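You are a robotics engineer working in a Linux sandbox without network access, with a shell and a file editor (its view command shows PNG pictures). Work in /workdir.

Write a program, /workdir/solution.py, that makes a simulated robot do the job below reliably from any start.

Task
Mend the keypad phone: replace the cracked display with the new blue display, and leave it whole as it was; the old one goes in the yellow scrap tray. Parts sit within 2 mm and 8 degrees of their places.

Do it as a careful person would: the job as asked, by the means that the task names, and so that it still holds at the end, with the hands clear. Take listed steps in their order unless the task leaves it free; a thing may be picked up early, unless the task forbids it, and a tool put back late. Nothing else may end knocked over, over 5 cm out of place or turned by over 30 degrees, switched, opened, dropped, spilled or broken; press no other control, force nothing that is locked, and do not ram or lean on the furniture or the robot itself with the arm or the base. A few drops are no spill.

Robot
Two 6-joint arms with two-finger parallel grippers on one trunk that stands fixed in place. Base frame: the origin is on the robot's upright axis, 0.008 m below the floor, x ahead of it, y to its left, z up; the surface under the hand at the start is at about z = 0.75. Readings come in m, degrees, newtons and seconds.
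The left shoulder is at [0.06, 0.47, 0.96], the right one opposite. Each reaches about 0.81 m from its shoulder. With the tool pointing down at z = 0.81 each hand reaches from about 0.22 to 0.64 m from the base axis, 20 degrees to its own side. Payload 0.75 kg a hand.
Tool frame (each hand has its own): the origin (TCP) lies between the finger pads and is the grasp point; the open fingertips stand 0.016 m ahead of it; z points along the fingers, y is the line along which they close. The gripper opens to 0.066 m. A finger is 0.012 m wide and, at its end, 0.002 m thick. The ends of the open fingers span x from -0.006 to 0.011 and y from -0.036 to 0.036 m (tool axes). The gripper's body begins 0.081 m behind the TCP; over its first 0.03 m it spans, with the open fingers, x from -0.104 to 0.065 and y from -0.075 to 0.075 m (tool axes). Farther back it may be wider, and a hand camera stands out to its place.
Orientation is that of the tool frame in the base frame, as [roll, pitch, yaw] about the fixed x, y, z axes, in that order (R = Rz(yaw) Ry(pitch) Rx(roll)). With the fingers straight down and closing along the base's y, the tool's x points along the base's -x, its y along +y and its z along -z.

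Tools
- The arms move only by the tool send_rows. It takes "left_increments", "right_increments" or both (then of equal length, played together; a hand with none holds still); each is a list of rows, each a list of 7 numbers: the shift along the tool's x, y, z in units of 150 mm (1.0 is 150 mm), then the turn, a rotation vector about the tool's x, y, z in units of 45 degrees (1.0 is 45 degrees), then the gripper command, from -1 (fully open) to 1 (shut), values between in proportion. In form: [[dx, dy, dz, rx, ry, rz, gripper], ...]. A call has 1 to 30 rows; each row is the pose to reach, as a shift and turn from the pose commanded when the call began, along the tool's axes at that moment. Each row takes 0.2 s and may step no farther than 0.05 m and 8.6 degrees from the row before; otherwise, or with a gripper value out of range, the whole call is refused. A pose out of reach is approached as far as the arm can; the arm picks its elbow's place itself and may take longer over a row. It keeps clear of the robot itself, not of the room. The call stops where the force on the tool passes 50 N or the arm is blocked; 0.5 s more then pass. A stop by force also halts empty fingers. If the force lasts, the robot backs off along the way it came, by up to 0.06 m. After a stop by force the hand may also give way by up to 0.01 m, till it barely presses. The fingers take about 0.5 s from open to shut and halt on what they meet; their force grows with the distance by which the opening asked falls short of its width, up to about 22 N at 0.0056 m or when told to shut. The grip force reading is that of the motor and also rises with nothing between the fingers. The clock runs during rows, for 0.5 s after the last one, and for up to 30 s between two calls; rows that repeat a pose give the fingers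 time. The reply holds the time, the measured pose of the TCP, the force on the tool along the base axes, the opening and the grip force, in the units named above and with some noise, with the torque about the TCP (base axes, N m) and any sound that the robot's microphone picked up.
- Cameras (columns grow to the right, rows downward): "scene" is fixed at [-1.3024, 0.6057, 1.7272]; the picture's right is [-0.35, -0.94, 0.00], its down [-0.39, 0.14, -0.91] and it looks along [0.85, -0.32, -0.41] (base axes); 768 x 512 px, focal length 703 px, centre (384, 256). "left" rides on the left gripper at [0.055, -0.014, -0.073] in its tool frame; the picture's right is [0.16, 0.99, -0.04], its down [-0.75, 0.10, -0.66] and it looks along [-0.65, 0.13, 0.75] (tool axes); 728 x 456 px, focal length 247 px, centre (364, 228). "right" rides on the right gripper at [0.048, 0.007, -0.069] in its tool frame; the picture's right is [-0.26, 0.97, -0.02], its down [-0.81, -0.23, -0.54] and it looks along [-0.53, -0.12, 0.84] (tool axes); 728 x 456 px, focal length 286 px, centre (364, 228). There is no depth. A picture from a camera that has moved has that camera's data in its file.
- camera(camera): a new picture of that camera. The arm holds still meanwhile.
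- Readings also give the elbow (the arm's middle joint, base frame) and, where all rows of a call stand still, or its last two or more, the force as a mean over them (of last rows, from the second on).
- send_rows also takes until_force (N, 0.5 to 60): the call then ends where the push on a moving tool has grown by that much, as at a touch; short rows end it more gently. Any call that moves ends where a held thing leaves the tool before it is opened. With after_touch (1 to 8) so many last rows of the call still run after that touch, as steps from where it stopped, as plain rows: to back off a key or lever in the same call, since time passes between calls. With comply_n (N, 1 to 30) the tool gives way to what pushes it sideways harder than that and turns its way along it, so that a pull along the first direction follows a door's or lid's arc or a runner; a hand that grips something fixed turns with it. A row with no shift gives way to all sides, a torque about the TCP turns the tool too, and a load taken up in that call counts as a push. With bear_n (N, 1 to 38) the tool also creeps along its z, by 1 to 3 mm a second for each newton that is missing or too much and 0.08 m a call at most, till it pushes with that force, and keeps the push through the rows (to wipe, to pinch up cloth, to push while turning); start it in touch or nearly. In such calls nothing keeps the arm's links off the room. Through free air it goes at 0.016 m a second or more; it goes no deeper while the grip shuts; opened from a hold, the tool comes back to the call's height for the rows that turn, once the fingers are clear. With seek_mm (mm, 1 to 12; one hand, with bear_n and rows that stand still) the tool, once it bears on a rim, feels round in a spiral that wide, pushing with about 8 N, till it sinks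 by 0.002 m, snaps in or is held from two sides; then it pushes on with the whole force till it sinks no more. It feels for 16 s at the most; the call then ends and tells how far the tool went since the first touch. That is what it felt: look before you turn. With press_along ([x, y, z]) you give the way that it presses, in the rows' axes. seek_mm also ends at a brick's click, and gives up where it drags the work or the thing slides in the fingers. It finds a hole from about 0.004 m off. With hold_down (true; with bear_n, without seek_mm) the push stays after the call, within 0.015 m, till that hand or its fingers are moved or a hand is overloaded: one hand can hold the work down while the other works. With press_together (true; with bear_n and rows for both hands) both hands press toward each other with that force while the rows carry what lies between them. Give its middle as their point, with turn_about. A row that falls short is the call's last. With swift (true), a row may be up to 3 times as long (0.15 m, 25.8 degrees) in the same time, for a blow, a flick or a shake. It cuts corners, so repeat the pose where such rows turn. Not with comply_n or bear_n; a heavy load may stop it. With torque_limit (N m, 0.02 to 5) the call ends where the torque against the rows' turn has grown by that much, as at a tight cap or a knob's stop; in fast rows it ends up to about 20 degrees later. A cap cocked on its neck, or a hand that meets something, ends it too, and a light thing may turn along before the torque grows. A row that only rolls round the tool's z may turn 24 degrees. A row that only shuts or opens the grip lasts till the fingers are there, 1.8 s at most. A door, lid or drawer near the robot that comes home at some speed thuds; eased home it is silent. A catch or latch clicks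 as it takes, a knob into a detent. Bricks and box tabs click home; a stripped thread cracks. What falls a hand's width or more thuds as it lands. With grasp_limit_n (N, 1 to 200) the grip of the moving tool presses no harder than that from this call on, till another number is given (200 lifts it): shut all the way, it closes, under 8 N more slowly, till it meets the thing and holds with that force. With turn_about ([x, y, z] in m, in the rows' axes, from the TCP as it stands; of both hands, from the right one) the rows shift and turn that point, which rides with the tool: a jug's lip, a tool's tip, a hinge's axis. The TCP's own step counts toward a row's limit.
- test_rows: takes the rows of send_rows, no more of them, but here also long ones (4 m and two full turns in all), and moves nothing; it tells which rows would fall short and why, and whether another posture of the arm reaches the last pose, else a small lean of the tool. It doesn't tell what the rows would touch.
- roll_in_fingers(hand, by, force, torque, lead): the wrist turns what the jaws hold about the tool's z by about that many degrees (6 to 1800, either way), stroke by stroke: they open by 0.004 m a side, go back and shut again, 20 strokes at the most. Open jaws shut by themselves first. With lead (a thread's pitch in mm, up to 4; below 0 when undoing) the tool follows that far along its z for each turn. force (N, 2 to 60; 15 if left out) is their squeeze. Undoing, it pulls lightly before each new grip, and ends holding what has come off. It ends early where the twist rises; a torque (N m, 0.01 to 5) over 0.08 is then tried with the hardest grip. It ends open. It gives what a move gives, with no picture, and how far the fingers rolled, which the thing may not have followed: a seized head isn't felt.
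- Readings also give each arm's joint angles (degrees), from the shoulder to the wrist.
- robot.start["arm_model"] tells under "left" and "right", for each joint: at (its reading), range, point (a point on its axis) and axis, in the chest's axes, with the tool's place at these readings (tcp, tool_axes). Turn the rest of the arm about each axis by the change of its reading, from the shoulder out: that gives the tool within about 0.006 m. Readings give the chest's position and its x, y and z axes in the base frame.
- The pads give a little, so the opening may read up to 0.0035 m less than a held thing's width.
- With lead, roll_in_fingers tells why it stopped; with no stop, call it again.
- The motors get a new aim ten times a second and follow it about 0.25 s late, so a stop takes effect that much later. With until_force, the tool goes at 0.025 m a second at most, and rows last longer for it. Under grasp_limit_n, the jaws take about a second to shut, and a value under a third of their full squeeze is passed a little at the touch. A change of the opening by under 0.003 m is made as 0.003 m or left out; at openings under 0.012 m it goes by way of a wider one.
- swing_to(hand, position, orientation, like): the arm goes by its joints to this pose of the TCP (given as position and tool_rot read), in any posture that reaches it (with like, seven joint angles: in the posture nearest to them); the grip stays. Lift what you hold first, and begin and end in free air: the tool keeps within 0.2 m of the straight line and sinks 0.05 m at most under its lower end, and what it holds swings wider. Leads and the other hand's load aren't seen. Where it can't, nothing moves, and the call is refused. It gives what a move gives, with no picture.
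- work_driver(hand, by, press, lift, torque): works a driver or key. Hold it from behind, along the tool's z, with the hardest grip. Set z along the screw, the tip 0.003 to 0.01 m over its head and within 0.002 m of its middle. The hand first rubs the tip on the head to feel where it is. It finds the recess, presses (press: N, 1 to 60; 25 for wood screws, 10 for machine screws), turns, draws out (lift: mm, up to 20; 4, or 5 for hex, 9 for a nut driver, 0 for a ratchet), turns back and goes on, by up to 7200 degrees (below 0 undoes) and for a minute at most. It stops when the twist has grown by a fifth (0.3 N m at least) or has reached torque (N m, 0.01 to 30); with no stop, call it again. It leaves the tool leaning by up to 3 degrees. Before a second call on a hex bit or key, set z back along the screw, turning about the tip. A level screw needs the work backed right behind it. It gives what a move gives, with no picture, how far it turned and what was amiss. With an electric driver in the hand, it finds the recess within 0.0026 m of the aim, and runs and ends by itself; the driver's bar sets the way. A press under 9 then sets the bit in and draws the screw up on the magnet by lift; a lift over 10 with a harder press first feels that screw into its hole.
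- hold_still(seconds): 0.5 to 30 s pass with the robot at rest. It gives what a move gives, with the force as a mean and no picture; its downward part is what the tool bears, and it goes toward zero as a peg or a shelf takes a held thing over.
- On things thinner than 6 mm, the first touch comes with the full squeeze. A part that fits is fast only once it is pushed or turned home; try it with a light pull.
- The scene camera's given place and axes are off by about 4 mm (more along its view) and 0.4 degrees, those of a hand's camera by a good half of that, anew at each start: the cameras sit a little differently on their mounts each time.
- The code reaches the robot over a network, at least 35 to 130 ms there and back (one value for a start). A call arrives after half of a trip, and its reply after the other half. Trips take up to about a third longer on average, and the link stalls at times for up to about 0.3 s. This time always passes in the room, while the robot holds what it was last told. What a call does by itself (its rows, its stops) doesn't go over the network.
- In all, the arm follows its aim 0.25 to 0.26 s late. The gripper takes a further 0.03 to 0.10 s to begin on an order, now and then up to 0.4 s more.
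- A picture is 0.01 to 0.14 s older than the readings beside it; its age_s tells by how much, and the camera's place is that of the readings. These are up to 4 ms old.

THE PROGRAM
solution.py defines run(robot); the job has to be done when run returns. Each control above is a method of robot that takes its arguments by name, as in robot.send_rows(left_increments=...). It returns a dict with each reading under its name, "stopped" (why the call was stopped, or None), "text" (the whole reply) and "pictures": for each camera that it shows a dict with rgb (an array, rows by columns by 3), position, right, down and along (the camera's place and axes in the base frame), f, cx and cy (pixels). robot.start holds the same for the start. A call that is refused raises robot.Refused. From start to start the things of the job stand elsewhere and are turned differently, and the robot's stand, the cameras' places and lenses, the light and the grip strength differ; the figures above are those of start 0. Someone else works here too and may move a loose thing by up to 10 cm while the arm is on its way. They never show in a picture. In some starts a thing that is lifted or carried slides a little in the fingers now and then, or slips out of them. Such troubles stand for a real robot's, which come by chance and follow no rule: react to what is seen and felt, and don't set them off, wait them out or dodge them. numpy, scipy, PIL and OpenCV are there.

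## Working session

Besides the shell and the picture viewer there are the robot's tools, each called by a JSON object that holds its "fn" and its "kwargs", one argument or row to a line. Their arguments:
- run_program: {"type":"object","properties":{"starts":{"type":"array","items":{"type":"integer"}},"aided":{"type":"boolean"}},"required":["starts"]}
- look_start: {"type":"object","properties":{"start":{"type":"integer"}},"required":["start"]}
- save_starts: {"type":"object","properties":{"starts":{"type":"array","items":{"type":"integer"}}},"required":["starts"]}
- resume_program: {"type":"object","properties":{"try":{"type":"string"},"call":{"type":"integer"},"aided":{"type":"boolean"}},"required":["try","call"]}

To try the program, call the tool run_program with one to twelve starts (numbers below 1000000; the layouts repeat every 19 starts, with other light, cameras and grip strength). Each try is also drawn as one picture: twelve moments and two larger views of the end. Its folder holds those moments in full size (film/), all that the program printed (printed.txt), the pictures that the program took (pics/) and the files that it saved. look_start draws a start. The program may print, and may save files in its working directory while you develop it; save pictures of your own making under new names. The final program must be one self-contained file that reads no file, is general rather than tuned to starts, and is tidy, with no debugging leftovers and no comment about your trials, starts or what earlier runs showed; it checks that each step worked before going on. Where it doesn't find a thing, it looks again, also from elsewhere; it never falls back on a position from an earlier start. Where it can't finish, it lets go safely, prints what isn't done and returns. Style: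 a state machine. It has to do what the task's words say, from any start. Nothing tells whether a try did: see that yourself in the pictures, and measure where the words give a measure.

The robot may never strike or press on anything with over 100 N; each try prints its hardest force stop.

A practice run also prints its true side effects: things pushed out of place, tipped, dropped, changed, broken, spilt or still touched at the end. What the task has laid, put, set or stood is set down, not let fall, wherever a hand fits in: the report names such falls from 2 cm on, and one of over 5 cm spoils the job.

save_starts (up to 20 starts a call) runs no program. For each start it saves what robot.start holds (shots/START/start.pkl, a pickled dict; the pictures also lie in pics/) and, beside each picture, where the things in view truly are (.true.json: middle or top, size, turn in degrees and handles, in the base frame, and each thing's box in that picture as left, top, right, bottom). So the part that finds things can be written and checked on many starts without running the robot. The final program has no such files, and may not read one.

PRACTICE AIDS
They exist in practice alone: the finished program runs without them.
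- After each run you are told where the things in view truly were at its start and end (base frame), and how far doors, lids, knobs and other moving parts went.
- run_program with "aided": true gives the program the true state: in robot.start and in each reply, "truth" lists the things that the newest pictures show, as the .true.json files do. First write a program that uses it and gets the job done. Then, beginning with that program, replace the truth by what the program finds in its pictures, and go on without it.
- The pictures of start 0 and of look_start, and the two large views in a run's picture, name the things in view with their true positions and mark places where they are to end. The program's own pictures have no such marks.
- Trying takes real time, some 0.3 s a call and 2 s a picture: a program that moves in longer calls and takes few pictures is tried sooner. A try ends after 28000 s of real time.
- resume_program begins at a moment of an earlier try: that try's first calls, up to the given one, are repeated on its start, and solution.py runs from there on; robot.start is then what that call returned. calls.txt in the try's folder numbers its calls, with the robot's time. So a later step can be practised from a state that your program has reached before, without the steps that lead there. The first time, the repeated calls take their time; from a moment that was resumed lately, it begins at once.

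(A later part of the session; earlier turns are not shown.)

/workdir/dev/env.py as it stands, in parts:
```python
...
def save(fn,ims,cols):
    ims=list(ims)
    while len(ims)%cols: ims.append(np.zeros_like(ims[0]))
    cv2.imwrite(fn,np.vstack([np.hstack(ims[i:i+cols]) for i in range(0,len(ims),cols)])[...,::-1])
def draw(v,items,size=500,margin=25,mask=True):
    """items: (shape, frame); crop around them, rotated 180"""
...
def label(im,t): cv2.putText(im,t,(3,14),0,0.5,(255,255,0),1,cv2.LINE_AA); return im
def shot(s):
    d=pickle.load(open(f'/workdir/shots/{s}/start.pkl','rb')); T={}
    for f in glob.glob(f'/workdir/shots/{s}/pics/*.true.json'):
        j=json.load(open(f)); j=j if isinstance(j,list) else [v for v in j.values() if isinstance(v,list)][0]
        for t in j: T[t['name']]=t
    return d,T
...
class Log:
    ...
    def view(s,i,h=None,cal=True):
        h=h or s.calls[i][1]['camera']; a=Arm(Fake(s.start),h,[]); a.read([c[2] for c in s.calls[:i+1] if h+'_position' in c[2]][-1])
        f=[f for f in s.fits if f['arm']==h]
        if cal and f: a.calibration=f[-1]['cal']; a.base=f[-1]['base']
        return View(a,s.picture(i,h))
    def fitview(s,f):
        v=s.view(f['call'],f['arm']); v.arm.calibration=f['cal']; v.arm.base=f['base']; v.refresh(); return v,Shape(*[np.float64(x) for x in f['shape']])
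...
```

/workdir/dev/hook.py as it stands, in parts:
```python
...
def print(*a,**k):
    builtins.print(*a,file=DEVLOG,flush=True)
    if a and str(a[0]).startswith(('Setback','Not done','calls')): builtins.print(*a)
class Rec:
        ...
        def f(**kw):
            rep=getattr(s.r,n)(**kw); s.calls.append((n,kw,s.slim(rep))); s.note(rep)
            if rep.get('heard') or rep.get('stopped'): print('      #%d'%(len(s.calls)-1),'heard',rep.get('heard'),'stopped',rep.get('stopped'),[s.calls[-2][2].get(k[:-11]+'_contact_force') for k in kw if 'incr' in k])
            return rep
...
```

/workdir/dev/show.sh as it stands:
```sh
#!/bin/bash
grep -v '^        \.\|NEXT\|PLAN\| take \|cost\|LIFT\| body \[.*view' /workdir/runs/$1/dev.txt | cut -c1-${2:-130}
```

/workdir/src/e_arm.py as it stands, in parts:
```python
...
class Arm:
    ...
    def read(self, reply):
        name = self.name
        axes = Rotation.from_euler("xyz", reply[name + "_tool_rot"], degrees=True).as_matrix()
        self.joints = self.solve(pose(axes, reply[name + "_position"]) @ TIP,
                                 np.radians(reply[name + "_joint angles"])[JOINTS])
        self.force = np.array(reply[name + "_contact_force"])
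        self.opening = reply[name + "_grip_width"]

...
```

```bash
cd /workdir; dev/show.sh 029_start14 170 | head -220
```

```text
#0 FIND_PHONE front cover
#1 CALIBRATE front cover
    left res 0.20 8 scale [99.35 99.35 93.43] phone [ 370.22 -123.38  737.64]
    right res 0.18 8 scale [99.47 99.47 92.78] phone [ 376.03 -120.9   736.43]
#37 SURVEY front cover
    tray [412.    46.   720.48] -80
      glass 0.60 0.39 match 0.63 new display
      glass 0.43 0.05 match 0.67 new display
      glass 0.05 1.23 match 0.85 new display
      glass 0.36 0.01 match 0.68 new display
      glass 0.02 1.25 match 0.98 new display
#49 GRIP front cover
    was [-0.5 -0.0 -0.4 | 0.1 0.2 -0.0]
    width 51.8 for 51.7 [0.5 -0.3 -0.4 | 0.3 -0.2 0.0]
#78 BRACE front cover
    brace (-40, -45, -20) 7.902401118195006 [ 73.2   55.08  72.91 -65.4   26.76  68.39]
    helper [0.1 0.3 2.9 | 0.1 -0.5 -0.3] [-3.2  4.7 15.9]
      #110 heard pop stopped None [[0.8, 2.5, -8.0]]
#118 PULL front cover
    #119 held [-0.1 -0.2 0.4 | 1.0 0.2 -0.1] view 0.79 match 0.84
    apart [1.8 2.7 7.1 | 1.8 -0.1 -0.1] height 5.0
      truth keypad phone body [0.369, -0.12, 0.731] -95.0 0 [0.726, 0.736]
#121 PARK front cover
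    #124 held [0.7 -0.0 -0.7 | -0.9 0.0 0.0] view 0.79 match 0.76
    touch [1.6 -0.1 -0.2 | 0.3 -0.1 0.1] [-0.1  0.3  9.5]
#133 GRIP keypad
    was [0.3 0.1 0.2 | -0.1 0.4 0.1]
    width 41.1 for 41.8 [0.3 -0.1 -0.1 | 0.3 0.0 -0.0]
#161 PARK keypad
    #164 held [1.1 -0.4 -1.6 | 1.2 -3.6 0.8] view 1.00 match 0.85
    touch [0.8 -0.6 -0.2 | -0.1 -0.2 0.1] [-1.7 -1.  11.8]
#176 GRIP display clamp
    was [-0.2 0.0 0.2 | -0.4 0.2 -0.0]
    width 43.7 for 43.8 [0.5 -0.1 0.5 | 0.0 -0.2 0.0]
#190 BRACE display clamp
    brace (-40, -45, -30) 14.508895660843104 [ 73.26  56.28  72.45 -66.84  26.47  60.01]
    helper [0.9 0.4 1.4 | 0.2 -0.5 -0.4] [-2.2  7.1 15.2]
      #232 heard pop stopped None [[2.1, 3.1, -5.4]]
#240 PULL display clamp
    #242 held [0.4 -0.5 -0.5 | 1.2 -1.3 0.7] view 0.90 match 0.94
    apart [1.1 0.5 3.6 | 0.7 -1.3 0.7] height 4.5
      truth keypad phone body [0.369, -0.12, 0.731] -95.0 0 [0.726, 0.736]
#245 PARK display clamp
    #248 held [-0.4 0.5 0.9 | -0.1 1.0 -0.4] view 0.89 match 0.96
    touch [0.7 0.3 1.8 | -0.0 -0.2 -0.3] [-0.3 -0.4  6.1]
#264 GRIP cracked display
    was [0.0 0.4 0.4 | -0.1 0.0 -0.0]
    width 37.0 for 37.8 [0.9 -0.7 0.2 | 0.1 -0.1 0.1]
#285 SCRAP cracked display
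    #288 held [0.3 -0.6 -0.3 | -0.1 -0.0 0.1] view 0.76 match 0.88
    tray [414.    48.   720.48] -82
    touch [-0.0 0.2 1.5 | 0.0 -0.1 -0.0] [-3.1 -5.8  6.5]
      glass 0.46 0.29 match 0.71 cracked display
    yellow 1.00
      truth cracked display [0.405, 0.05, 0.723] -52.0 0 [0.72, 0.726]
      truth yellow scrap tray [0.405, 0.048, 0.727] -83.0 0 [0.716, 0.739]
#299 GRIP new display
    width 37.0 for 37.8 [-0.9 -2.2 -0.4 | -0.1 0.2 0.1]
#321 INSERT new display
    #327 held [0.3 2.1 0.4 | -0.1 0.2 -0.0] view 0.85 match 0.94
    peck [0.1 0.2 0.2 | 0.1 0.1 -0.3] [-1.3 -0.9  9.4] []
#335 CHECK new display
    #337 check [-0.0 0.2 -0.2 | -0.6 0.3 -0.2] view 1.00 match 1.00
      truth new blue display [0.392, -0.122, 0.737] -95.0 0 [0.734, 0.74]
      truth keypad phone body [0.369, -0.12, 0.731] -95.0 0 [0.726, 0.736]
    off 0.24729549712781268 0.10757812850979795
#337 GRIP display clamp
    width 43.7 for 43.8 [-0.0 -0.4 0.2 | -0.3 0.1 -0.1]
#356 INSERT display clamp
    #362 held [0.2 -0.4 0.1 | 0.6 -0.7 0.2] view 0.89 match 0.98
    peck [0.6 0.4 0.9 | -0.0 -0.1 0.1] [-1.7 -1.2  8.8] []
      #378 heard snap stopped None [[0.8, 0.8, 21.5]]
    push [0.2 -0.2 -0.5 | 0.5 -0.2 0.1] [ 1.   1.6 25.8] ['snap']
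#383 CHECK display clamp
    #385 check [-0.2 0.1 -0.3 | -0.5 0.1 -0.1] view 1.00 match 1.00
      truth keypad phone body [0.369, -0.12, 0.731] -95.0 0 [0.726, 0.736]
      truth steel display clamp [0.394, -0.122, 0.738] -95.0 0 [0.736, 0.741]
    off 0.22664262233438454 -0.03819096409866853
#385 GRIP keypad
    width 41.1 for 41.8 [0.0 -0.4 -0.1 | 0.1 -0.1 -0.2]
#406 INSERT keypad
    #410 held [0.9 -0.4 -0.5 | 0.4 -1.3 -0.2] view 1.00 match 0.90
    peck [0.6 0.8 0.9 | 0.3 -0.2 0.0] [-1.3  0.3  7.4] []
    peck [0.7 0.1 0.5 | 0.2 -0.1 -0.0] [ 0.   0.1 14.1] []
#432 CHECK keypad
    #434 check [0.1 0.0 0.1 | -0.3 -0.4 0.0] view 1.00 match 0.97
      truth white keypad [0.337, -0.117, 0.739] -95.0 0 [0.734, 0.744]
      truth keypad phone body [0.369, -0.12, 0.731] -95.0 0 [0.726, 0.736]
    off 0.20076603031926252 0.4335599628932183
#434 GRIP front cover
#438 GRIP front cover
    width 51.8 for 51.7 [0.4 -0.7 -0.3 | -0.3 0.3 0.1]
#466 INSERT front cover
    #471 held [0.3 -0.7 -0.8 | 0.4 1.3 -0.0] view 0.81 match 0.81
    peck [-0.4 -0.4 2.9 | 0.1 0.2 -0.4] [-1.1 -0.8  5.8] []
    peck [-0.2 0.2 2.9 | 0.1 -0.1 0.1] [-0.6 -0.2  5.4] []
    peck [0.3 0.4 2.5 | 0.3 0.2 -0.2] [-1.1 -0.9  9.4] []
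    #495 held [-0.0 -0.0 0.1 | 0.1 0.5 0.0] view 0.81 match 0.79
    peck [0.3 0.4 2.9 | -0.1 0.0 0.2] [-0.5 -0.6  5.2] []
    peck [0.0 0.1 3.0 | 0.0 -0.1 0.1] [-2.  -1.3  5.7] []
    peck [0.3 0.3 2.4 | 0.0 -0.2 -0.0] [-0.4 -0.3  9.6] []
    #510 held [-0.1 0.0 0.2 | 0.0 0.7 -0.0] view 0.81 match 0.79
    peck [0.0 0.2 2.8 | 0.0 -0.2 0.1] [1.1 0.4 7.6] []
    peck [-0.4 -0.2 3.0 | -0.1 -0.1 -0.1] [-1.1 -1.9  7.5] []
    peck [0.1 0.3 2.4 | 0.3 0.1 -0.1] [-1.5 -1.8 13.1] []
    push [0.3 -0.0 2.2 | 0.4 -0.0 -0.0] [-1.3 -2.6 23.8] []
#541 CHECK front cover
    #543 check [-1.3 0.1 1.9 | 0.3 1.8 2.1] view 0.85 match 0.66
      truth keypad phone body [0.369, -0.12, 0.731] -95.0 0 [0.726, 0.736]
      truth red front cover [0.368, -0.12, 0.741] -92.0 0 [0.737, 0.746]
    off 2.5799759914742344 3.9765596770451648
Setback: the front cover sits askew
#543 RECOVER front cover
#544 GRIP front cover
    was [-1.2 0.1 1.8 | -0.2 0.9 2.1]
    width 51.8 for 51.7 [-0.1 -0.1 -0.2 | 0.2 0.1 -0.1]
#556 BRACE front cover
    brace (-40, -50, -70) 6.7290364150569895 [ 74.14  55.27  76.02 -83.67  26.85  36.9 ]
    helper [0.9 -0.4 -0.4 | 0.1 -0.7 -0.7] [ 1.1 -1.1 15. ]
      #604 heard None stopped stopped in row 5 (left hand): the force on the tool passed its limit at 50 N (the readings are from after the stop) (hand on the robot's bod
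Setback: the left arm was stopped: stopped in row 5 (left hand): the force on the tool passed its limit at 50 N (the readings are from after the stop) (hand on the robot'
#604 RECOVER front cover
#614 SEARCH front cover
    tray [412.    46.   720.48] -82
#635 GRIP front cover
    width 51.8 for 51.7 [0.5 1.7 0.1 | 0.3 0.0 -0.0]
#676 INSERT front cover
    #691 held [0.4 1.9 0.0 | 1.4 -2.2 0.0] view 0.81 match 0.73
    peck [0.6 1.1 -2.7 | 0.2 -0.2 -0.5] [-2.  -2.9 14.9] []
    push [3.5 1.2 -2.6 | 0.1 -1.3 -0.6] [ 1.   1.1 -2.3] []
#714 CHECK front cover
    #716 check [-0.8 1.1 -0.5 | 2.0 -2.2 -1.3] view 0.84 match 0.49
      truth keypad phone body [0.369, -0.12, 0.731] -95.0 0 [0.726, 0.736]
      truth red front cover [0.373, -0.119, 0.74] -97.0 0 [0.736, 0.744]
Setback: the front cover is not in its seat
#716 RECOVER front cover
#717 GRIP front cover
    was [3.7 1.5 1.2 | -0.3 0.7 -2.6]
    width 51.8 for 51.7 [-0.0 0.3 0.2 | 0.2 -0.1 -0.0]
#732 BRACE front cover
    brace (-40, -45, -20) 8.360318721768442 [ 73.11  55.01  72.89 -65.22  26.74  68.13]
    helper [-2.4 -5.8 -0.8 | -0.7 -0.7 -0.5] [-0.4  3.2 16. ]
      #769 heard pop stopped None [[0.1, 0.0, 16.2]]
#776 PULL front cover
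    #778 held [0.5 0.3 -2.2 | -0.0 -2.9 0.3] view 0.81 match 0.76
    apart [10.5 4.5 8.8 | 0.2 -3.9 -2.6] height 15.3
      truth keypad phone body [0.368, -0.12, 0.732] -95.0 0 [0.727, 0.737]
#778 INSERT front cover
    #782 held [0.0 -0.0 0.0 | 0.0 0.2 -0.1] view 0.81 match 0.76
    peck [0.3 0.8 1.8 | 0.2 0.1 0.0] [-0.8 -1.5  6.4] []
    peck [-0.3 0.8 1.5 | 0.2 0.2 0.2] [-0.5 -1.3  5.8] []
    push [0.6 0.7 0.9 | 0.5 0.3 0.1] [ 0.  -2.2 23.1] []
#807 CHECK front cover
    #809 check [0.1 0.3 1.9 | -1.6 0.8 2.6] view 0.86 match 0.68
      truth keypad phone body [0.369, -0.12, 0.732] -95.0 0 [0.727, 0.737]
      truth red front cover [0.369, -0.12, 0.742] -92.0 0 [0.738, 0.747]
    off 3.1433902917589984 3.563806903661336
Setback: the front cover sits askew
#809 RECOVER front cover
#810 SEARCH front cover
    tray [414.67  48.   720.48] -82
#827 GRIP front cover
    was [-0.5 0.5 2.9 | -0.3 0.7 2.2]
    width 51.8 for 51.7 [-0.5 -0.2 -1.3 | -0.4 0.2 -0.0]
#842 BRACE front cover
    brace (-40, -50, -70) 6.7290364150569895 [ 74.14  55.27  76.02 -83.67  26.85  36.9 ]
    helper [-3.3 -6.2 -3.7 | -0.4 -0.7 -0.9] [-2.7  6.9 16.1]
#889 PULL front cover
    #890 held [0.6 0.5 -1.2 | 0.5 -7.0 -1.1] view 0.82 match 0.75
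    apart [7.2 6.0 16.1 | 1.0 -8.3 1.1] height 4.7
      truth keypad phone body [0.369, -0.12, 0.732] -95.0 0 [0.727, 0.737]
#891 INSERT front cover
    #896 held [-0.1 0.1 -0.1 | -0.2 -0.3 0.1] view 0.82 match 0.72
    peck [-0.2 1.4 3.5 | 0.0 -0.1 0.1] [-0.1 -0.8  6.2] []
    peck [-0.2 0.6 3.1 | -0.2 0.0 0.2] [-1.3 -1.   7.7] []
    peck [-0.1 1.3 3.1 | 0.1 -0.1 0.3] [-2.5 -0.6  5.6] []
    #918 held [0.9 -0.5 -1.3 | -0.0 -0.0 0.3] view 0.83 match 0.69
    peck [0.9 0.8 1.8 | 0.1 -0.0 0.1] [ 0.  -1.4  7.7] []
    peck [0.3 0.7 1.7 | 0.3 0.1 -0.0] [-0.6 -2.3  5.5] []
    peck [0.7 0.9 1.6 | 0.3 0.2 -0.0] [-0.6 -2.5  7.1] []
      #949 heard None stopped stopped in row 11 (right hand): the held thing left the tool; the commanded pose is now the measured one [[1.2, 1.1, 1.1]]
Setback: the right arm was stopped: stopped in row 11 (right hand): the held thing left the tool; the commanded pose is now the measured one
#949 RECOVER front cover
#950 SEARCH front cover
    tray [414.67  48.   720.48] -82
#966 GRIP front cover
Setback: the front cover is not where it was
#969 RECOVER front cover
#970 SEARCH front cover
    tray [413.71  48.   720.48] -81
#987 GRIP front cover
Setback: the front cover is not where it was
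#990 RECOVER front cover
#991 GRIP front cover
Setback: the front cover is not where it was
#994 RECOVER front cover
#995 SEARCH front cover
    tray [412.44  48.44 720.48] -80
#1012 GRIP front cover
Setback: the front cover is not where it was
#1015 GIVE_UP front cover
Not done: front cover in the phone
#1015 FINISH front cover
calls 1018 pictures 117 real s 1069
```

```bash
cd /workdir; cat dev/env.py; cat dev/mont.py; grep -n "" runs/029_start14/dev.txt | sed -n '/#434 GRIP/,/#544 GRIP/p' | cut -c1-150 | head -120
```

```text
import glob, pickle, json, time, sys, numpy as np, cv2
np.set_printoptions(precision=3, suppress=True, linewidth=200)
for _f in sorted(glob.glob('/workdir/src/[a-y]_*.py')): exec(compile(open(_f).read(),_f,'exec'))
class Fake:
    class Refused(Exception): pass
    def __init__(s,start): s.start=start
def save(fn,ims,cols):
    ims=list(ims)
    while len(ims)%cols: ims.append(np.zeros_like(ims[0]))
    cv2.imwrite(fn,np.vstack([np.hstack(ims[i:i+cols]) for i in range(0,len(ims),cols)])[...,::-1])
def draw(v,items,size=500,margin=25,mask=True):
    """items: (shape, frame); crop around them, rotated 180"""
    P=[v.trace(s,f)[1] for s,f in items]; A=np.clip(np.vstack(P),0,[727,455]) if P else np.array([[150,0],[600,450]])
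    c=(A.min(0)+A.max(0))/2; h=(A.max(0)-A.min(0)).max()/2+margin; k=size/2/h
    M=np.array([[-k,0,size/2+k*c[0]],[0,-k,size/2+k*c[1]]])
    im=255*(v.rgb/255)**0.75
    if mask: im[...,2]+=(1-v.clear)*50
    im=cv2.warpAffine(np.clip(im,0,255).astype(np.uint8),M,(size,size),flags=cv2.INTER_CUBIC)
    for p,col in zip(P,[(0,255,255),(255,0,255),(255,255,0),(0,0,255)]*3):
        for q in p@M[:,:2].T+M[:,2]:
            if abs(q).max()<3000: cv2.circle(im,(int(q[0]*16),int(q[1]*16)),14,col,-1,cv2.LINE_AA,4)
    return im
def label(im,t): cv2.putText(im,t,(3,14),0,0.5,(255,255,0),1,cv2.LINE_AA); return im
def shot(s):
    d=pickle.load(open(f'/workdir/shots/{s}/start.pkl','rb')); T={}
    for f in glob.glob(f'/workdir/shots/{s}/pics/*.true.json'):
        j=json.load(open(f)); j=j if isinstance(j,list) else [v for v in j.values() if isinstance(v,list)][0]
        for t in j: T[t['name']]=t
    return d,T
def fmt(g): return ' '.join(f'{x:6.2f}' for x in np.r_[g[:3]/MM,g[3:]/DEG])
class Log:
    def __init__(s,run):
        s.dir=glob.glob(f'/workdir/runs/{run}')[0]; s.d=pickle.load(open(s.dir+'/log.pkl','rb')); s.calls=s.d['calls']; s.fits=s.d['fits']; s.start=s.calls[0][2]
        s.cams=[i for i,c in enumerate(s.calls) if c[0]=='camera']
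    def file(s,i,h):
        fs=sorted([f for f in glob.glob(s.dir+'/pics/*.png') if '/000_' not in f],key=lambda f:int(f.split('/')[-1].split('_')[0]))
        return fs[s.cams.index(i)] if i else f'{s.dir}/pics/000_{h}.png'
    def picture(s,i,h):
        p=dict(s.calls[i][2]['pictures'][h]); p['rgb']=cv2.imread(s.file(i,h))[...,::-1]; return p
    def view(s,i,h=None,cal=True):
        h=h or s.calls[i][1]['camera']; a=Arm(Fake(s.start),h,[]); a.read([c[2] for c in s.calls[:i+1] if h+'_position' in c[2]][-1])
        f=[f for f in s.fits if f['arm']==h]
        if cal and f: a.calibration=f[-1]['cal']; a.base=f[-1]['base']
        return View(a,s.picture(i,h))
    def fitview(s,f):
        v=s.view(f['call'],f['arm']); v.arm.calibration=f['cal']; v.arm.base=f['base']; v.refresh(); return v,Shape(*[np.float64(x) for x in f['shape']])
    def truth(s,i):
        T={}
        for c in s.calls[:i+1]:
            if c[2].get('pictures'):
                for t in c[2].get('truth') or []: T[t['name']]=t
        return T
def joints_log(L,h):
    a=Arm(Fake(L.start),h,[]); T=a.forward(a.joints); aim=a.joints; out=[]
    for i,(n,kw,rep) in enumerate(L.calls):
        if n!='send_rows' or h+'_increments' not in kw: continue
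        r=np.array(kw[h+'_increments'][-1]); T=T@pose(rotation(r[3:6]*45*DEG),r[:3]*0.15); q0=a.joints; a.read(rep); aim=a.solve(T,a.joints)
        out.append((i,a.joints/DEG,(a.joints-q0)/DEG,(aim-a.joints)/DEG,a.force,len(kw[h+'_increments'])))
    return out
import sys
from PIL import Image, ImageDraw
# usage: mont.py out cols scale files...
out=sys.argv[1]; cols=int(sys.argv[2]); sc=float(sys.argv[3]); fs=sys.argv[4:]
W,H=int(728*sc),int(456*sc)
M=Image.new('RGB',(W*cols,H*((len(fs)+cols-1)//cols)))
for i,f in enumerate(fs):
    im=Image.open(f).convert('RGB')
    if 'scene' not in f and 'film' not in f: im=im.rotate(180)
    im=im.resize((W,H),Image.LANCZOS); ImageDraw.Draw(im).text((3,3),'/'.join(f.split('/')[-3::2]),fill=(255,255,0))
    M.paste(im,(W*(i%cols),H*(i//cols)))
M.save(out)
400:#434 GRIP front cover
401:    #438 take [3.3 50.2 -1.4 | 3.9 -0.7 0.1] view 0.60 match 0.78
402:#438 PLAN front cover
403:    right cost 0.7 yaw 0 lean 0 State.INSERT
404:#438 GRIP front cover
405:    #441 take [-0.7 0.6 2.3 | -0.4 1.2 -1.0] view 0.87 match 0.79
406:        . 443 settle 12.1 [-0.5 -1.9 8.5 | -0.9 -0.3 0.4] [-1.1 -0.7  1.7]
407:        . 444 settle 12.1 [-0.0 -0.8 11.5 | -1.0 -0.3 0.4] [ 0.  -0.3  2.1]
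408:    #445 take [-0.2 -0.3 0.8 | 1.1 1.6 0.5] view 0.86 match 0.73
409:        . 446 creep 0.0 8.8 [0.4 0.4 8.7 | -0.5 -0.4 -0.0] [0.3 1.1 1. ]
410:        . 447 creep 0.0 6.7 [0.4 0.2 7.6 | -0.5 -0.4 -0.0] [-0.1  0.6  0.5]
411:        . 448 creep 0.0 5.6 [-0.1 0.3 6.1 | -0.3 0.1 0.1] [1.3 0.2 1. ]
412:        . 449 creep 0.0 4.1 [0.3 -0.0 5.0 | -0.2 0.1 -0.0] [0.1 0.8 0.9]
413:        . 450 creep 0.0 3.0 [0.5 -0.1 4.0 | -0.2 0.1 -0.0] [0.1 0.4 2.3]
414:        . 451 creep 0.0 2.0 [-0.2 -1.3 1.1 | -0.5 0.2 -0.0] [-0.5 -1.   0. ]
415:        . 452 creep 0.0 0.5 [0.1 -1.1 -0.2 | -0.5 0.2 -0.0] [-0.9 -1.6  1.5]
416:    width 51.8 for 51.7 [0.4 -0.7 -0.3 | -0.3 0.3 0.1]
417:#453 LIFT front cover
418:        . 454 creep 0.0 2.0 [0.4 -0.3 1.6 | -0.3 -0.2 0.1] [ 0.5  0.6 -1.7]
419:        . 455 creep 0.0 3.6 [0.4 -0.3 1.6 | -0.3 -0.2 0.0] [ 0.3  2.9 -2.6]
420:        . 456 creep 0.6 3.6 [0.5 -0.3 2.0 | -0.3 -0.2 0.0] [ 1.4  2.1 -3. ]
421:        . 457 creep 0.5 4.0 [0.5 -0.3 2.0 | -0.3 -0.2 0.0] [ 1.4  2.  -2.7]
422:        . 458 creep 1.3 4.0 [0.6 -0.3 2.8 | -0.4 -0.1 0.0] [ 0.8 -0.4 -2.8]
423:        . 459 creep 1.1 4.8 [0.6 -0.3 2.9 | -0.4 -0.1 0.0] [ 0.9  1.  -2.5]
424:        . 460 creep 2.2 4.9 [0.6 -0.3 3.3 | -0.4 -0.1 0.0] [ 0.1  0.6 -3.1]
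425:        . 461 creep 1.7 5.3 [0.9 0.6 6.1 | -0.1 -0.2 0.0] [ 3.   4.8 -2.7]
426:        . 462 creep 1.4 7.7 [1.8 0.8 7.5 | -0.1 -0.4 0.1] [ 0.7  4.9 -3. ]
427:        . 463 creep 1.1 8.4 [1.8 1.0 8.2 | -0.1 -0.4 0.0] [ 2.   4.  -3.6]
428:        . 464 creep 0.9 8.7 [1.8 1.0 8.2 | -0.1 -0.4 0.0] [ 1.7  4.2 -3. ]
429:        . 465 creep 1.9 8.7 [1.2 -0.3 8.1 | -0.4 -0.3 0.0] [ 0.7  1.  -2.2]
430:        . 466 creep 3.5 8.7 [1.6 0.3 10.0 | -0.4 -0.3 0.0] [ 0.6  0.1 -1.8]
431:#466 INSERT front cover
432:        . 469 settle 15.3 [0.2 1.4 18.1 | -0.5 -0.1 0.3] [1.  0.8 1.4]
433:        . 470 settle 15.3 [-0.4 -0.2 16.1 | -0.9 0.2 0.1] [-0.1 -0.9  1.2]
434:    #471 held [0.3 -0.7 -0.8 | 0.4 1.3 -0.0] view 0.81 match 0.81
435:        . 472 settle 5.3 [0.5 1.3 7.3 | -0.1 -0.2 -0.1] [1.  0.4 1.6]
436:        . 473 settle 5.3 [-0.6 -1.1 4.7 | -0.6 0.4 0.0] [-1.6 -2.2  0.8]
437:        . 474 settle 5.3 [0.8 0.9 7.5 | 0.1 -0.2 0.0] [ 1.1 -0.5  1.1]
438:        . 475 settle 5.3 [1.0 1.4 5.2 | 0.1 -0.3 -0.2] [0.5 1.  2.6]
439:        . 476 settle 5.3 [-0.5 -0.2 5.9 | -0.2 -0.2 0.1] [0.5 1.  1.6]
440:        . 477 creep 0.0 3.9 [-0.5 -0.4 4.7 | -0.2 -0.1 0.1] [ 0.  -0.4  1.3]
441:        . 478 creep 0.0 2.7 [-0.6 -0.4 3.1 | 0.1 0.2 -0.4] [0.4 0.  2.1]
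442:        . 479 creep 0.0 1.1 [-0.4 -0.4 2.9 | 0.1 0.2 -0.4] [-1.1 -0.8  5.8]
443:    peck [-0.4 -0.4 2.9 | 0.1 0.2 -0.4] [-1.1 -0.8  5.8] []
444:        . 480 settle 5.3 [-0.7 -1.3 4.9 | -0.7 0.3 -0.1] [-1.  -1.3  1. ]
445:        . 481 settle 5.3 [1.0 0.2 6.3 | -0.1 -0.2 0.4] [-0.1  1.5  1.9]
446:        . 482 settle 5.3 [-0.4 -0.7 4.6 | -0.3 0.1 -0.1] [-0.3 -0.4  1. ]
447:        . 483 settle 5.3 [0.7 1.0 5.4 | 0.3 0.0 -0.2] [0.3 0.5 0.7]
448:        . 484 settle 5.3 [-0.2 0.6 6.2 | 0.0 -0.2 0.3] [0.1 0.4 1.4]
449:        . 485 creep 0.0 4.2 [-0.5 0.5 4.8 | 0.1 -0.1 0.1] [1.2 0.  1.7]
450:        . 486 creep 0.0 2.8 [-0.5 -0.2 3.1 | -0.0 -0.1 0.1] [-0.9 -1.2  3.1]
451:        . 487 creep 0.0 1.1 [-0.2 0.2 2.9 | 0.1 -0.1 0.1] [-0.6 -0.2  5.4]
452:    peck [-0.2 0.2 2.9 | 0.1 -0.1 0.1] [-0.6 -0.2  5.4] []
453:        . 488 settle 5.3 [1.2 0.4 5.9 | -0.2 -0.1 0.2] [0.  0.5 1.8]
454:        . 489 settle 5.3 [0.1 -0.2 6.2 | -0.3 -0.1 0.1] [0.3 0.4 0.7]
455:        . 490 creep 0.0 4.2 [-0.6 -0.3 3.8 | -0.3 0.0 0.1] [-0.1 -0.1  1.3]
456:        . 491 creep 0.0 1.8 [0.2 0.3 2.8 | -0.0 0.1 0.1] [-0.6 -0.4  7.2]
457:        . 492 creep 0.0 0.8 [0.3 0.4 2.5 | 0.3 0.2 -0.2] [-0.5 -0.3  8. ]
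458:        . 493 creep 0.0 0.5 [0.3 0.4 2.5 | 0.3 0.2 -0.2] [-1.1 -0.9  9.4]
459:    peck [0.3 0.4 2.5 | 0.3 0.2 -0.2] [-1.1 -0.9  9.4] []
460:        . 494 settle 15.3 [-0.9 -0.1 14.7 | -0.8 -0.0 0.0] [0.7 0.5 0.9]
461:    #495 held [-0.0 -0.0 0.1 | 0.1 0.5 0.0] view 0.81 match 0.79
462:        . 496 settle 5.3 [-0.3 -0.4 4.3 | -0.4 0.2 0.1] [-0.3  0.3  1.3]
463:        . 497 creep 0.0 2.3 [0.3 0.4 3.0 | -0.1 0.0 0.2] [ 0.3 -1.2  5.6]
464:        . 498 creep 0.0 1.0 [0.3 0.4 2.9 | -0.1 0.0 0.2] [-0.5 -0.6  5.2]
465:    peck [0.3 0.4 2.9 | -0.1 0.0 0.2] [-0.5 -0.6  5.2] []
466:        . 499 settle 5.3 [-0.2 -0.4 4.4 | -0.1 -0.1 0.1] [-0.5 -0.5  1.3]
467:        . 500 creep 0.0 2.4 [-0.2 -0.2 3.1 | -0.1 -0.1 0.1] [-0.3 -0.9  3.6]
468:        . 501 creep 0.0 1.1 [0.0 0.1 3.0 | 0.0 -0.1 0.1] [-2.  -1.3  5.7]
469:    peck [0.0 0.1 3.0 | 0.0 -0.1 0.1] [-2.  -1.3  5.7] []
470:        . 502 settle 5.3 [-0.4 0.8 5.2 | -0.2 0.0 0.1] [1.  0.9 1.7]
471:        . 503 settle 5.3 [1.2 0.4 6.5 | -0.2 -0.1 0.1] [0.4 0.9 2.5]
472:        . 504 settle 5.3 [-0.2 -0.6 6.1 | -0.3 0.0 -0.2] [0.2 1.3 0.4]
473:        . 505 creep 0.0 4.1 [-0.2 -0.2 4.7 | -0.2 0.0 -0.1] [0.7 1.  0.3]
474:        . 506 creep 0.0 2.7 [-0.5 -0.5 3.2 | -0.2 0.1 -0.1] [-0.3  1.8  1.9]
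475:        . 507 creep 0.0 1.2 [0.3 0.3 2.5 | 0.0 -0.1 -0.0] [-0.8 -0.7  8.4]
476:        . 508 creep 0.0 0.5 [0.3 0.3 2.4 | 0.0 -0.2 -0.0] [-0.4 -0.3  9.6]
477:    peck [0.3 0.3 2.4 | 0.0 -0.2 -0.0] [-0.4 -0.3  9.6] []
478:        . 509 settle 15.3 [-0.5 -0.6 13.5 | -0.8 -0.0 0.2] [0.8 0.5 0.2]
479:    #510 held [-0.1 0.0 0.2 | 0.0 0.7 -0.0] view 0.81 match 0.79
480:        . 511 settle 5.3 [0.6 0.4 5.4 | -0.2 0.0 0.2] [1.  0.4 1.4]
481:        . 512 settle 5.3 [-0.4 -1.0 4.9 | -0.5 0.0 0.1] [0.8 1.2 0.9]
482:        . 513 settle 5.3 [0.1 0.0 5.4 | -0.2 -0.1 0.1] [-0.2  1.1  1.9]
483:        . 514 creep 0.0 3.4 [-0.4 -0.2 3.6 | -0.2 0.0 0.1] [0.5 0.4 1.5]
484:        . 515 creep 0.0 1.6 [-0.4 -0.0 3.2 | -0.1 -0.1 0.3] [0.4 0.  3.6]
485:        . 516 creep 0.0 1.2 [-0.4 -0.0 3.2 | -0.1 -0.1 0.3] [-0.9 -0.6  4.6]
486:        . 517 creep 0.6 1.2 [-0.4 -0.0 3.2 | -0.1 -0.1 0.3] [ 0.7 -0.6  4.3]
487:        . 518 creep 1.5 1.2 [-0.1 0.1 2.8 | 0.0 -0.1 0.3] [1.1 0.  7.6]
488:        . 519 creep 1.2 0.8 [0.0 0.2 2.8 | 0.0 -0.2 0.1] [1.1 0.4 7.6]
489:    peck [0.0 0.2 2.8 | 0.0 -0.2 0.1] [1.1 0.4 7.6] []
490:        . 520 settle 5.3 [-1.0 -1.9 7.0 | -0.6 0.4 0.6] [-3.9 -4.  10.1]
491:        . 521 settle 5.3 [0.7 2.2 6.9 | -0.1 -0.3 -0.4] [-1.3 -1.8  7.7]
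492:        . 522 settle 5.3 [-0.6 -0.2 3.0 | -0.3 -0.2 -0.2] [1.1 0.7 1.1]
493:        . 523 settle 5.3 [-0.5 -0.4 3.9 | -0.2 -0.1 -0.2] [0.6 1.2 0.6]
494:        . 524 creep 0.0 1.9 [-0.6 -0.4 3.0 | -0.2 -0.1 -0.2] [-1.3 -1.3  5.8]
495:        . 525 creep 0.0 1.0 [-0.4 -0.2 3.0 | -0.1 -0.1 -0.1] [-1.1 -1.9  7.5]
496:    peck [-0.4 -0.2 3.0 | -0.1 -0.1 -0.1] [-1.1 -1.9  7.5] []
497:        . 526 settle 5.3 [-0.5 -0.2 4.1 | -0.3 0.0 0.1] [0.4 0.4 1.9]
498:        . 527 creep 0.0 2.1 [-0.3 0.1 2.7 | -0.3 -0.1 0.1] [-0.2  0.6  4.8]
499:        . 528 creep 0.0 0.7 [0.1 0.5 2.3 | 0.2 0.1 -0.2] [-0.4 -0.1  9. ]
500:        . 529 creep 0.0 0.3 [0.1 0.3 2.4 | 0.3 0.1 -0.1] [-1.5 -1.8 13.1]
501:    peck [0.1 0.3 2.4 | 0.3 0.1 -0.1] [-1.5 -1.8 13.1] []
502:        . 530 creep 0.0 0.4 [0.1 0.3 2.4 | 0.3 0.1 0.1] [-2.3 -2.5 12.8]
503:        . 531 creep 0.6 0.4 [0.1 0.3 2.4 | 0.3 0.1 0.1] [-1.7 -1.6 13. ]
504:        . 532 creep 1.5 0.4 [0.2 0.3 2.3 | 0.3 0.1 0.1] [-0.9 -0.6 13.5]
505:        . 533 creep 2.9 0.3 [0.2 0.2 2.3 | 0.4 -0.0 0.1] [-1.7 -2.5 15.1]
506:        . 534 creep 4.9 0.3 [0.2 0.2 2.3 | 0.4 -0.0 0.1] [-2.2 -1.9 15.2]
507:        . 535 creep 7.9 0.3 [0.2 0.1 2.3 | 0.4 -0.0 0.1] [-1.3 -1.6 16.6]
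508:        . 536 creep 11.0 0.3 [0.2 0.1 2.3 | 0.4 -0.0 -0.0] [-1.7 -2.3 19.4]
509:        . 537 creep 14.1 0.3 [0.2 -0.0 2.3 | 0.4 -0.0 -0.0] [-1.  -1.2 21.2]
510:        . 538 creep 17.2 0.3 [0.3 -0.0 2.2 | 0.4 -0.0 -0.0] [-1.3 -2.6 23.8]
511:    push [0.3 -0.0 2.2 | 0.4 -0.0 -0.0] [-1.3 -2.6 23.8] []
512:#541 CHECK front cover
513:    #543 body [0.3 -0.0 0.8 | -0.1 -0.2 -0.0] view 0.95 match 0.75
514:    #543 check [-1.3 0.1 1.9 | 0.3 1.8 2.1] view 0.85 match 0.66
515:      truth keypad phone body [0.369, -0.12, 0.731] -95.0 0 [0.726, 0.736]
516:      truth red front cover [0.368, -0.12, 0.741] -92.0 0 [0.737, 0.746]
517:    off 2.5799759914742344 3.9765596770451648
518:Setback: the front cover sits askew
519:#543 RECOVER front cover
```

```bash
cd /workdir; cat > dev/fv.py <<'EOF'
# usage: fv.py RUN size cols call[:use] ...   draws the used fits
import sys; exec(open('/workdir/dev/env.py').read())
L=Log(sys.argv[1]); size=int(sys.argv[2]); cols=int(sys.argv[3]); ims=[]
for a in sys.argv[4:]:
    c=int(a.split(':')[0]); u=a.split(':')[1] if ':' in a else None
    fs=[f for f in L.fits if f['call']==c and f.get('use') and (u is None or f['use']==u)]
    if fs:
        v,_=L.fitview(fs[0]); items=[(L.fitview(f)[1],f['frame']) for f in fs]
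    else: v=L.view(c); items=[]
    ims.append(label(draw(v,items,size),f"{c} "+' '.join(f"{f['use']} {f['matched']:.2f}" for f in fs)))
save('/workdir/tmp/m0.png',ims,cols)
EOF
python dev/fv.py 029_start14 620 3 438 441 445 471 510 543
```

```text
(no output)
```

View /workdir/tmp/m0.png

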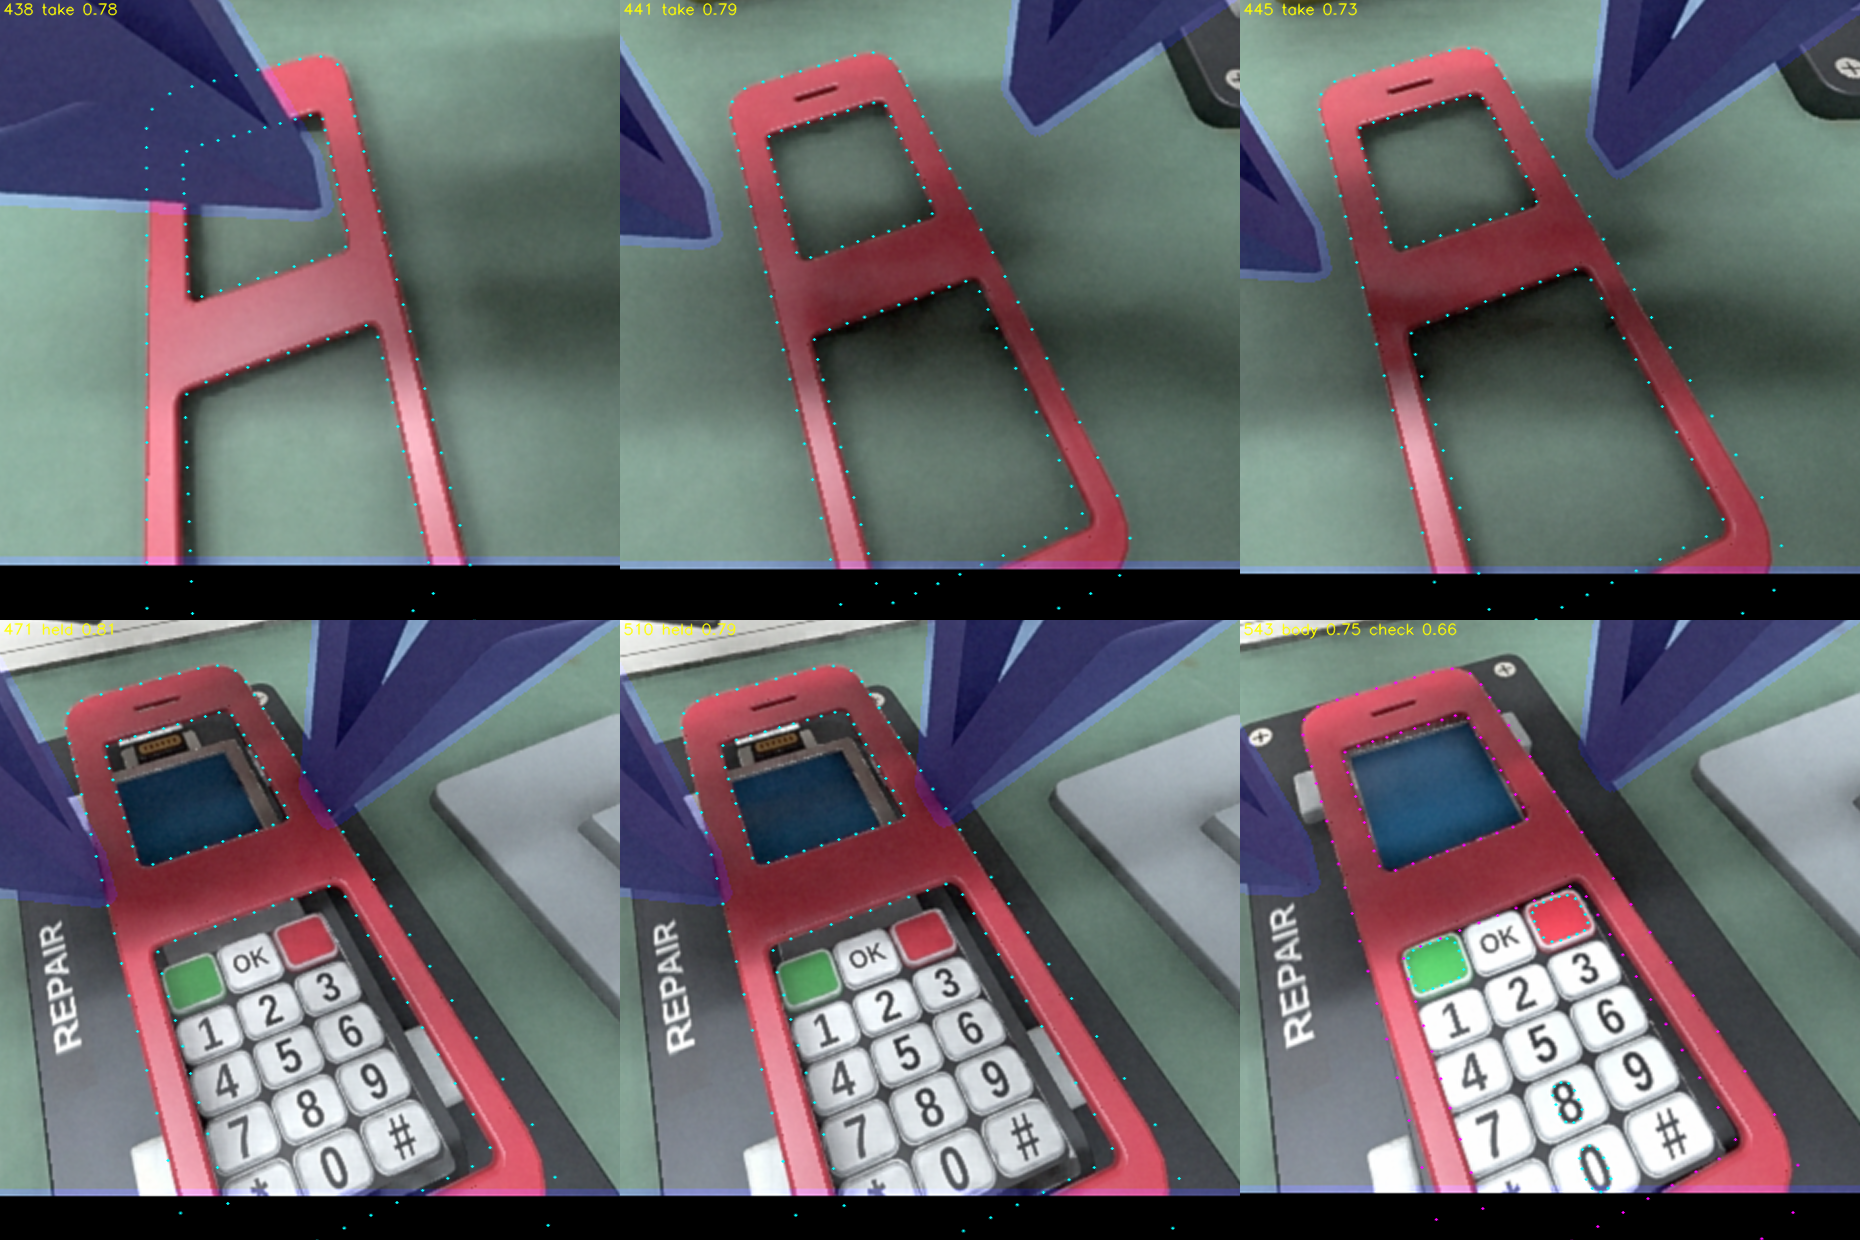

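```bash
cd /workdir; cat dev/refine.py; python - <<'EOF'
exec(open('/workdir/dev/env.py').read())
for s in range(19):
    d,T=shot(s)
    print(s,[ (T[n]['size']) for n in ('red front cover','keypad phone body','white keypad','new blue display') if n in T])
EOF
```

```text
# generic refinement of outline numbers: items=(view, builder(P)->Shape, frame, scale key)
from env import *
src=open('/workdir/src/b_shapes.py').read().replace("count = 2 * int(np.sqrt(length + width) * 2.2)","count = 48 if length+width>50 else 24 if length+width>16 else 12")
exec(src)
def refine(P,items,fixed=(),rounds=4,slacks=(3,2,2,2),level=False):
    keys=[k for k in P if k not in fixed]
    for rd in range(rounds):
        H=np.eye(len(keys))*0.5; g=np.zeros(len(keys)); rr=[]
        cache={}
        for it in items:
            v,b,T=it[:3]
            if b not in cache: cache[b]=(b(P),[b({**P,k:P[k]+0.01}) for k in keys])
            S,dS=cache[b]
            f=v.fit(S,levelled(T) if level else T,(5*MM,5*MM,(0.001 if level else 3)*DEG,3*DEG),(slacks[rd],2)); T=it[2]=f.frame; it[3:]=[f]
            pts,_,_=v.trace(S,T); E,_=v.edges(S,T,slacks[rd]); idx=np.array([np.abs(pts-p).sum(1).argmin() for p in E.points]); eye=inv(T)@v.eye
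            r=E.misses(eye); foot=(pts-S.points)[idx,2]<0
            def m(S2): return Edges(v,S2.points[idx]-(foot*np.abs(S2.walls[idx]))[:,None]*[0,0,1],E.pixels,E.outward).misses(eye)
            A=np.stack([(m(s)-r)/0.01 for s in dS],1); B=np.stack([(E.misses(inv(nudged(T,d))@v.eye)-r)/1e-5 for d in (np.eye(6)*1e-5)[[0,1,2,5] if level else slice(6)]],1)
            w=np.sqrt(4/(1+(r/(2.0 if rd==0 else 1.0))**2)**2); A*=w[:,None]; B*=w[:,None]; rw=r*w
            Q=np.linalg.qr(B)[0]; A-=Q@(Q.T@A); H+=A.T@A; g+=A.T@rw; rr.append(r)
        d=-np.linalg.solve(H,g)
        for k,x in zip(keys,d): P[k]+=x
        print('round',rd,'median miss',np.median(np.abs(np.concatenate(rr))).round(3),'step',np.abs(d).max().round(2))
    sd=np.sqrt(np.diag(np.linalg.inv(H)))
    print(', '.join(f'{k}={P[k]:.2f}'+(f'(+-{s:.1f})' if s>0.1 else '') for k,s in zip(keys,sd)))
P0=dict(pl=164,pw=103,pr=5,pz=-10,ph=11.5,sx=75.3,sy=43.3,sz=-10,sr=3.7,cz=10,cl=126,cw=52,cr=10,ch=10,w1x=25.7,w1l=38,w1w=35,w1r=2,wz=0,wh=2,w2x=-31.3,w2l=46,w2w=40,w2r=3,
 kz=9,kx=16.5,ky=12.8,kl=8,kw=10.5,kr=1.5,g8=-10.5,g0=-19,gl=5.5,gw=3.8,gy=0,z6=93.)
def holder(p): return Shape.of([Outline(0,0,p['pz'],p['pl'],p['pw'],p['pr'],BLACK,p['ph'])]+[disc(x*p['sx'],y*p['sy'],p['sz'],p['sr'],PALE) for x in(-1,1) for y in(-1,1)])
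def cover(p): return Shape.of([Outline(0,0,0,p['cl'],p['cw'],p['cr'],RED,p['ch']),Outline(p['w1x'],0,p['wz'],p['w1l'],p['w1w'],p['w1r'],less(RED),-p['wh']),Outline(p['w2x'],0,p['wz'],p['w2l'],p['w2w'],p['w2r'],less(RED),-p['wh'])])
def keypad(p): return Shape.of([Outline(p['kx'],p['ky'],0,p['kl'],p['kw'],p['kr'],GREEN),Outline(p['kx'],-p['ky'],0,p['kl'],p['kw'],p['kr'],RED),Outline(p['g8'],p['gy'],0,p['gl'],p['gw'],1.5,DARK),Outline(p['g0'],p['gy'],0,p['gl'],p['gw'],1.8,DARK)])
def closed(p): return holder(p)+cover(p).moved(shift(z=p['cz']*MM))+keypad(p).moved(shift(-31*MM,0,p['kz']*MM))
0 [[0.052, 0.126, 0.01], [0.052, 0.126, 0.01], [0.042, 0.054, 0.011], [0.038, 0.046, 0.006]]
1 [[0.052, 0.126, 0.008], [0.052, 0.126, 0.009], [0.042, 0.054, 0.01], [0.038, 0.046, 0.005]]
2 [[0.047, 0.115, 0.008], [0.047, 0.115, 0.009], [0.038, 0.049, 0.009], [0.035, 0.042, 0.005]]
3 [[0.047, 0.114, 0.008], [0.047, 0.114, 0.008], [0.038, 0.049, 0.009], [0.034, 0.042, 0.005]]
4 [[0.05, 0.121, 0.009], [0.05, 0.121, 0.009], [0.04, 0.052, 0.01], [0.037, 0.044, 0.006]]
5 [[0.052, 0.126, 0.009], [0.052, 0.126, 0.01], [0.042, 0.054, 0.011], [0.038, 0.046, 0.006]]
6 [[0.046, 0.112, 0.008], [0.046, 0.112, 0.008], [0.037, 0.048, 0.009], [0.034, 0.041, 0.005]]
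7 [[0.046, 0.112, 0.008], [0.046, 0.112, 0.008], [0.037, 0.048, 0.009], [0.034, 0.041, 0.005]]
8 [[0.051, 0.124, 0.01], [0.051, 0.124, 0.01], [0.041, 0.053, 0.011], [0.037, 0.045, 0.006]]
9 [[0.048, 0.115, 0.008], [0.048, 0.115, 0.009], [0.038, 0.049, 0.009], [0.035, 0.042, 0.005]]
10 [[0.054, 0.131, 0.009], [0.054, 0.131, 0.009], [0.044, 0.056, 0.01], [0.04, 0.048, 0.006]]
11 [[0.049, 0.119, 0.007], [0.049, 0.119, 0.008], [0.04, 0.051, 0.009], [0.036, 0.043, 0.005]]
12 [[0.048, 0.117, 0.009], [0.048, 0.117, 0.009], [0.039, 0.05, 0.01], [0.035, 0.043, 0.006]]
13 [[0.05, 0.122, 0.009], [0.05, 0.122, 0.01], [0.041, 0.052, 0.011], [0.037, 0.045, 0.006]]
14 [[0.052, 0.127, 0.009], [0.052, 0.127, 0.009], [0.042, 0.054, 0.01], [0.038, 0.046, 0.006]]
15 [[0.055, 0.134, 0.009], [0.055, 0.134, 0.009], [0.045, 0.058, 0.01], [0.04, 0.049, 0.006]]
16 [[0.049, 0.119, 0.007], [0.049, 0.119, 0.008], [0.04, 0.051, 0.008], [0.036, 0.044, 0.005]]
17 [[0.054, 0.131, 0.009], [0.054, 0.131, 0.01], [0.044, 0.056, 0.01], [0.04, 0.048, 0.006]]
18 [[0.052, 0.126, 0.009], [0.052, 0.126, 0.009], [0.042, 0.054, 0.01], [0.038, 0.046, 0.006]]
```

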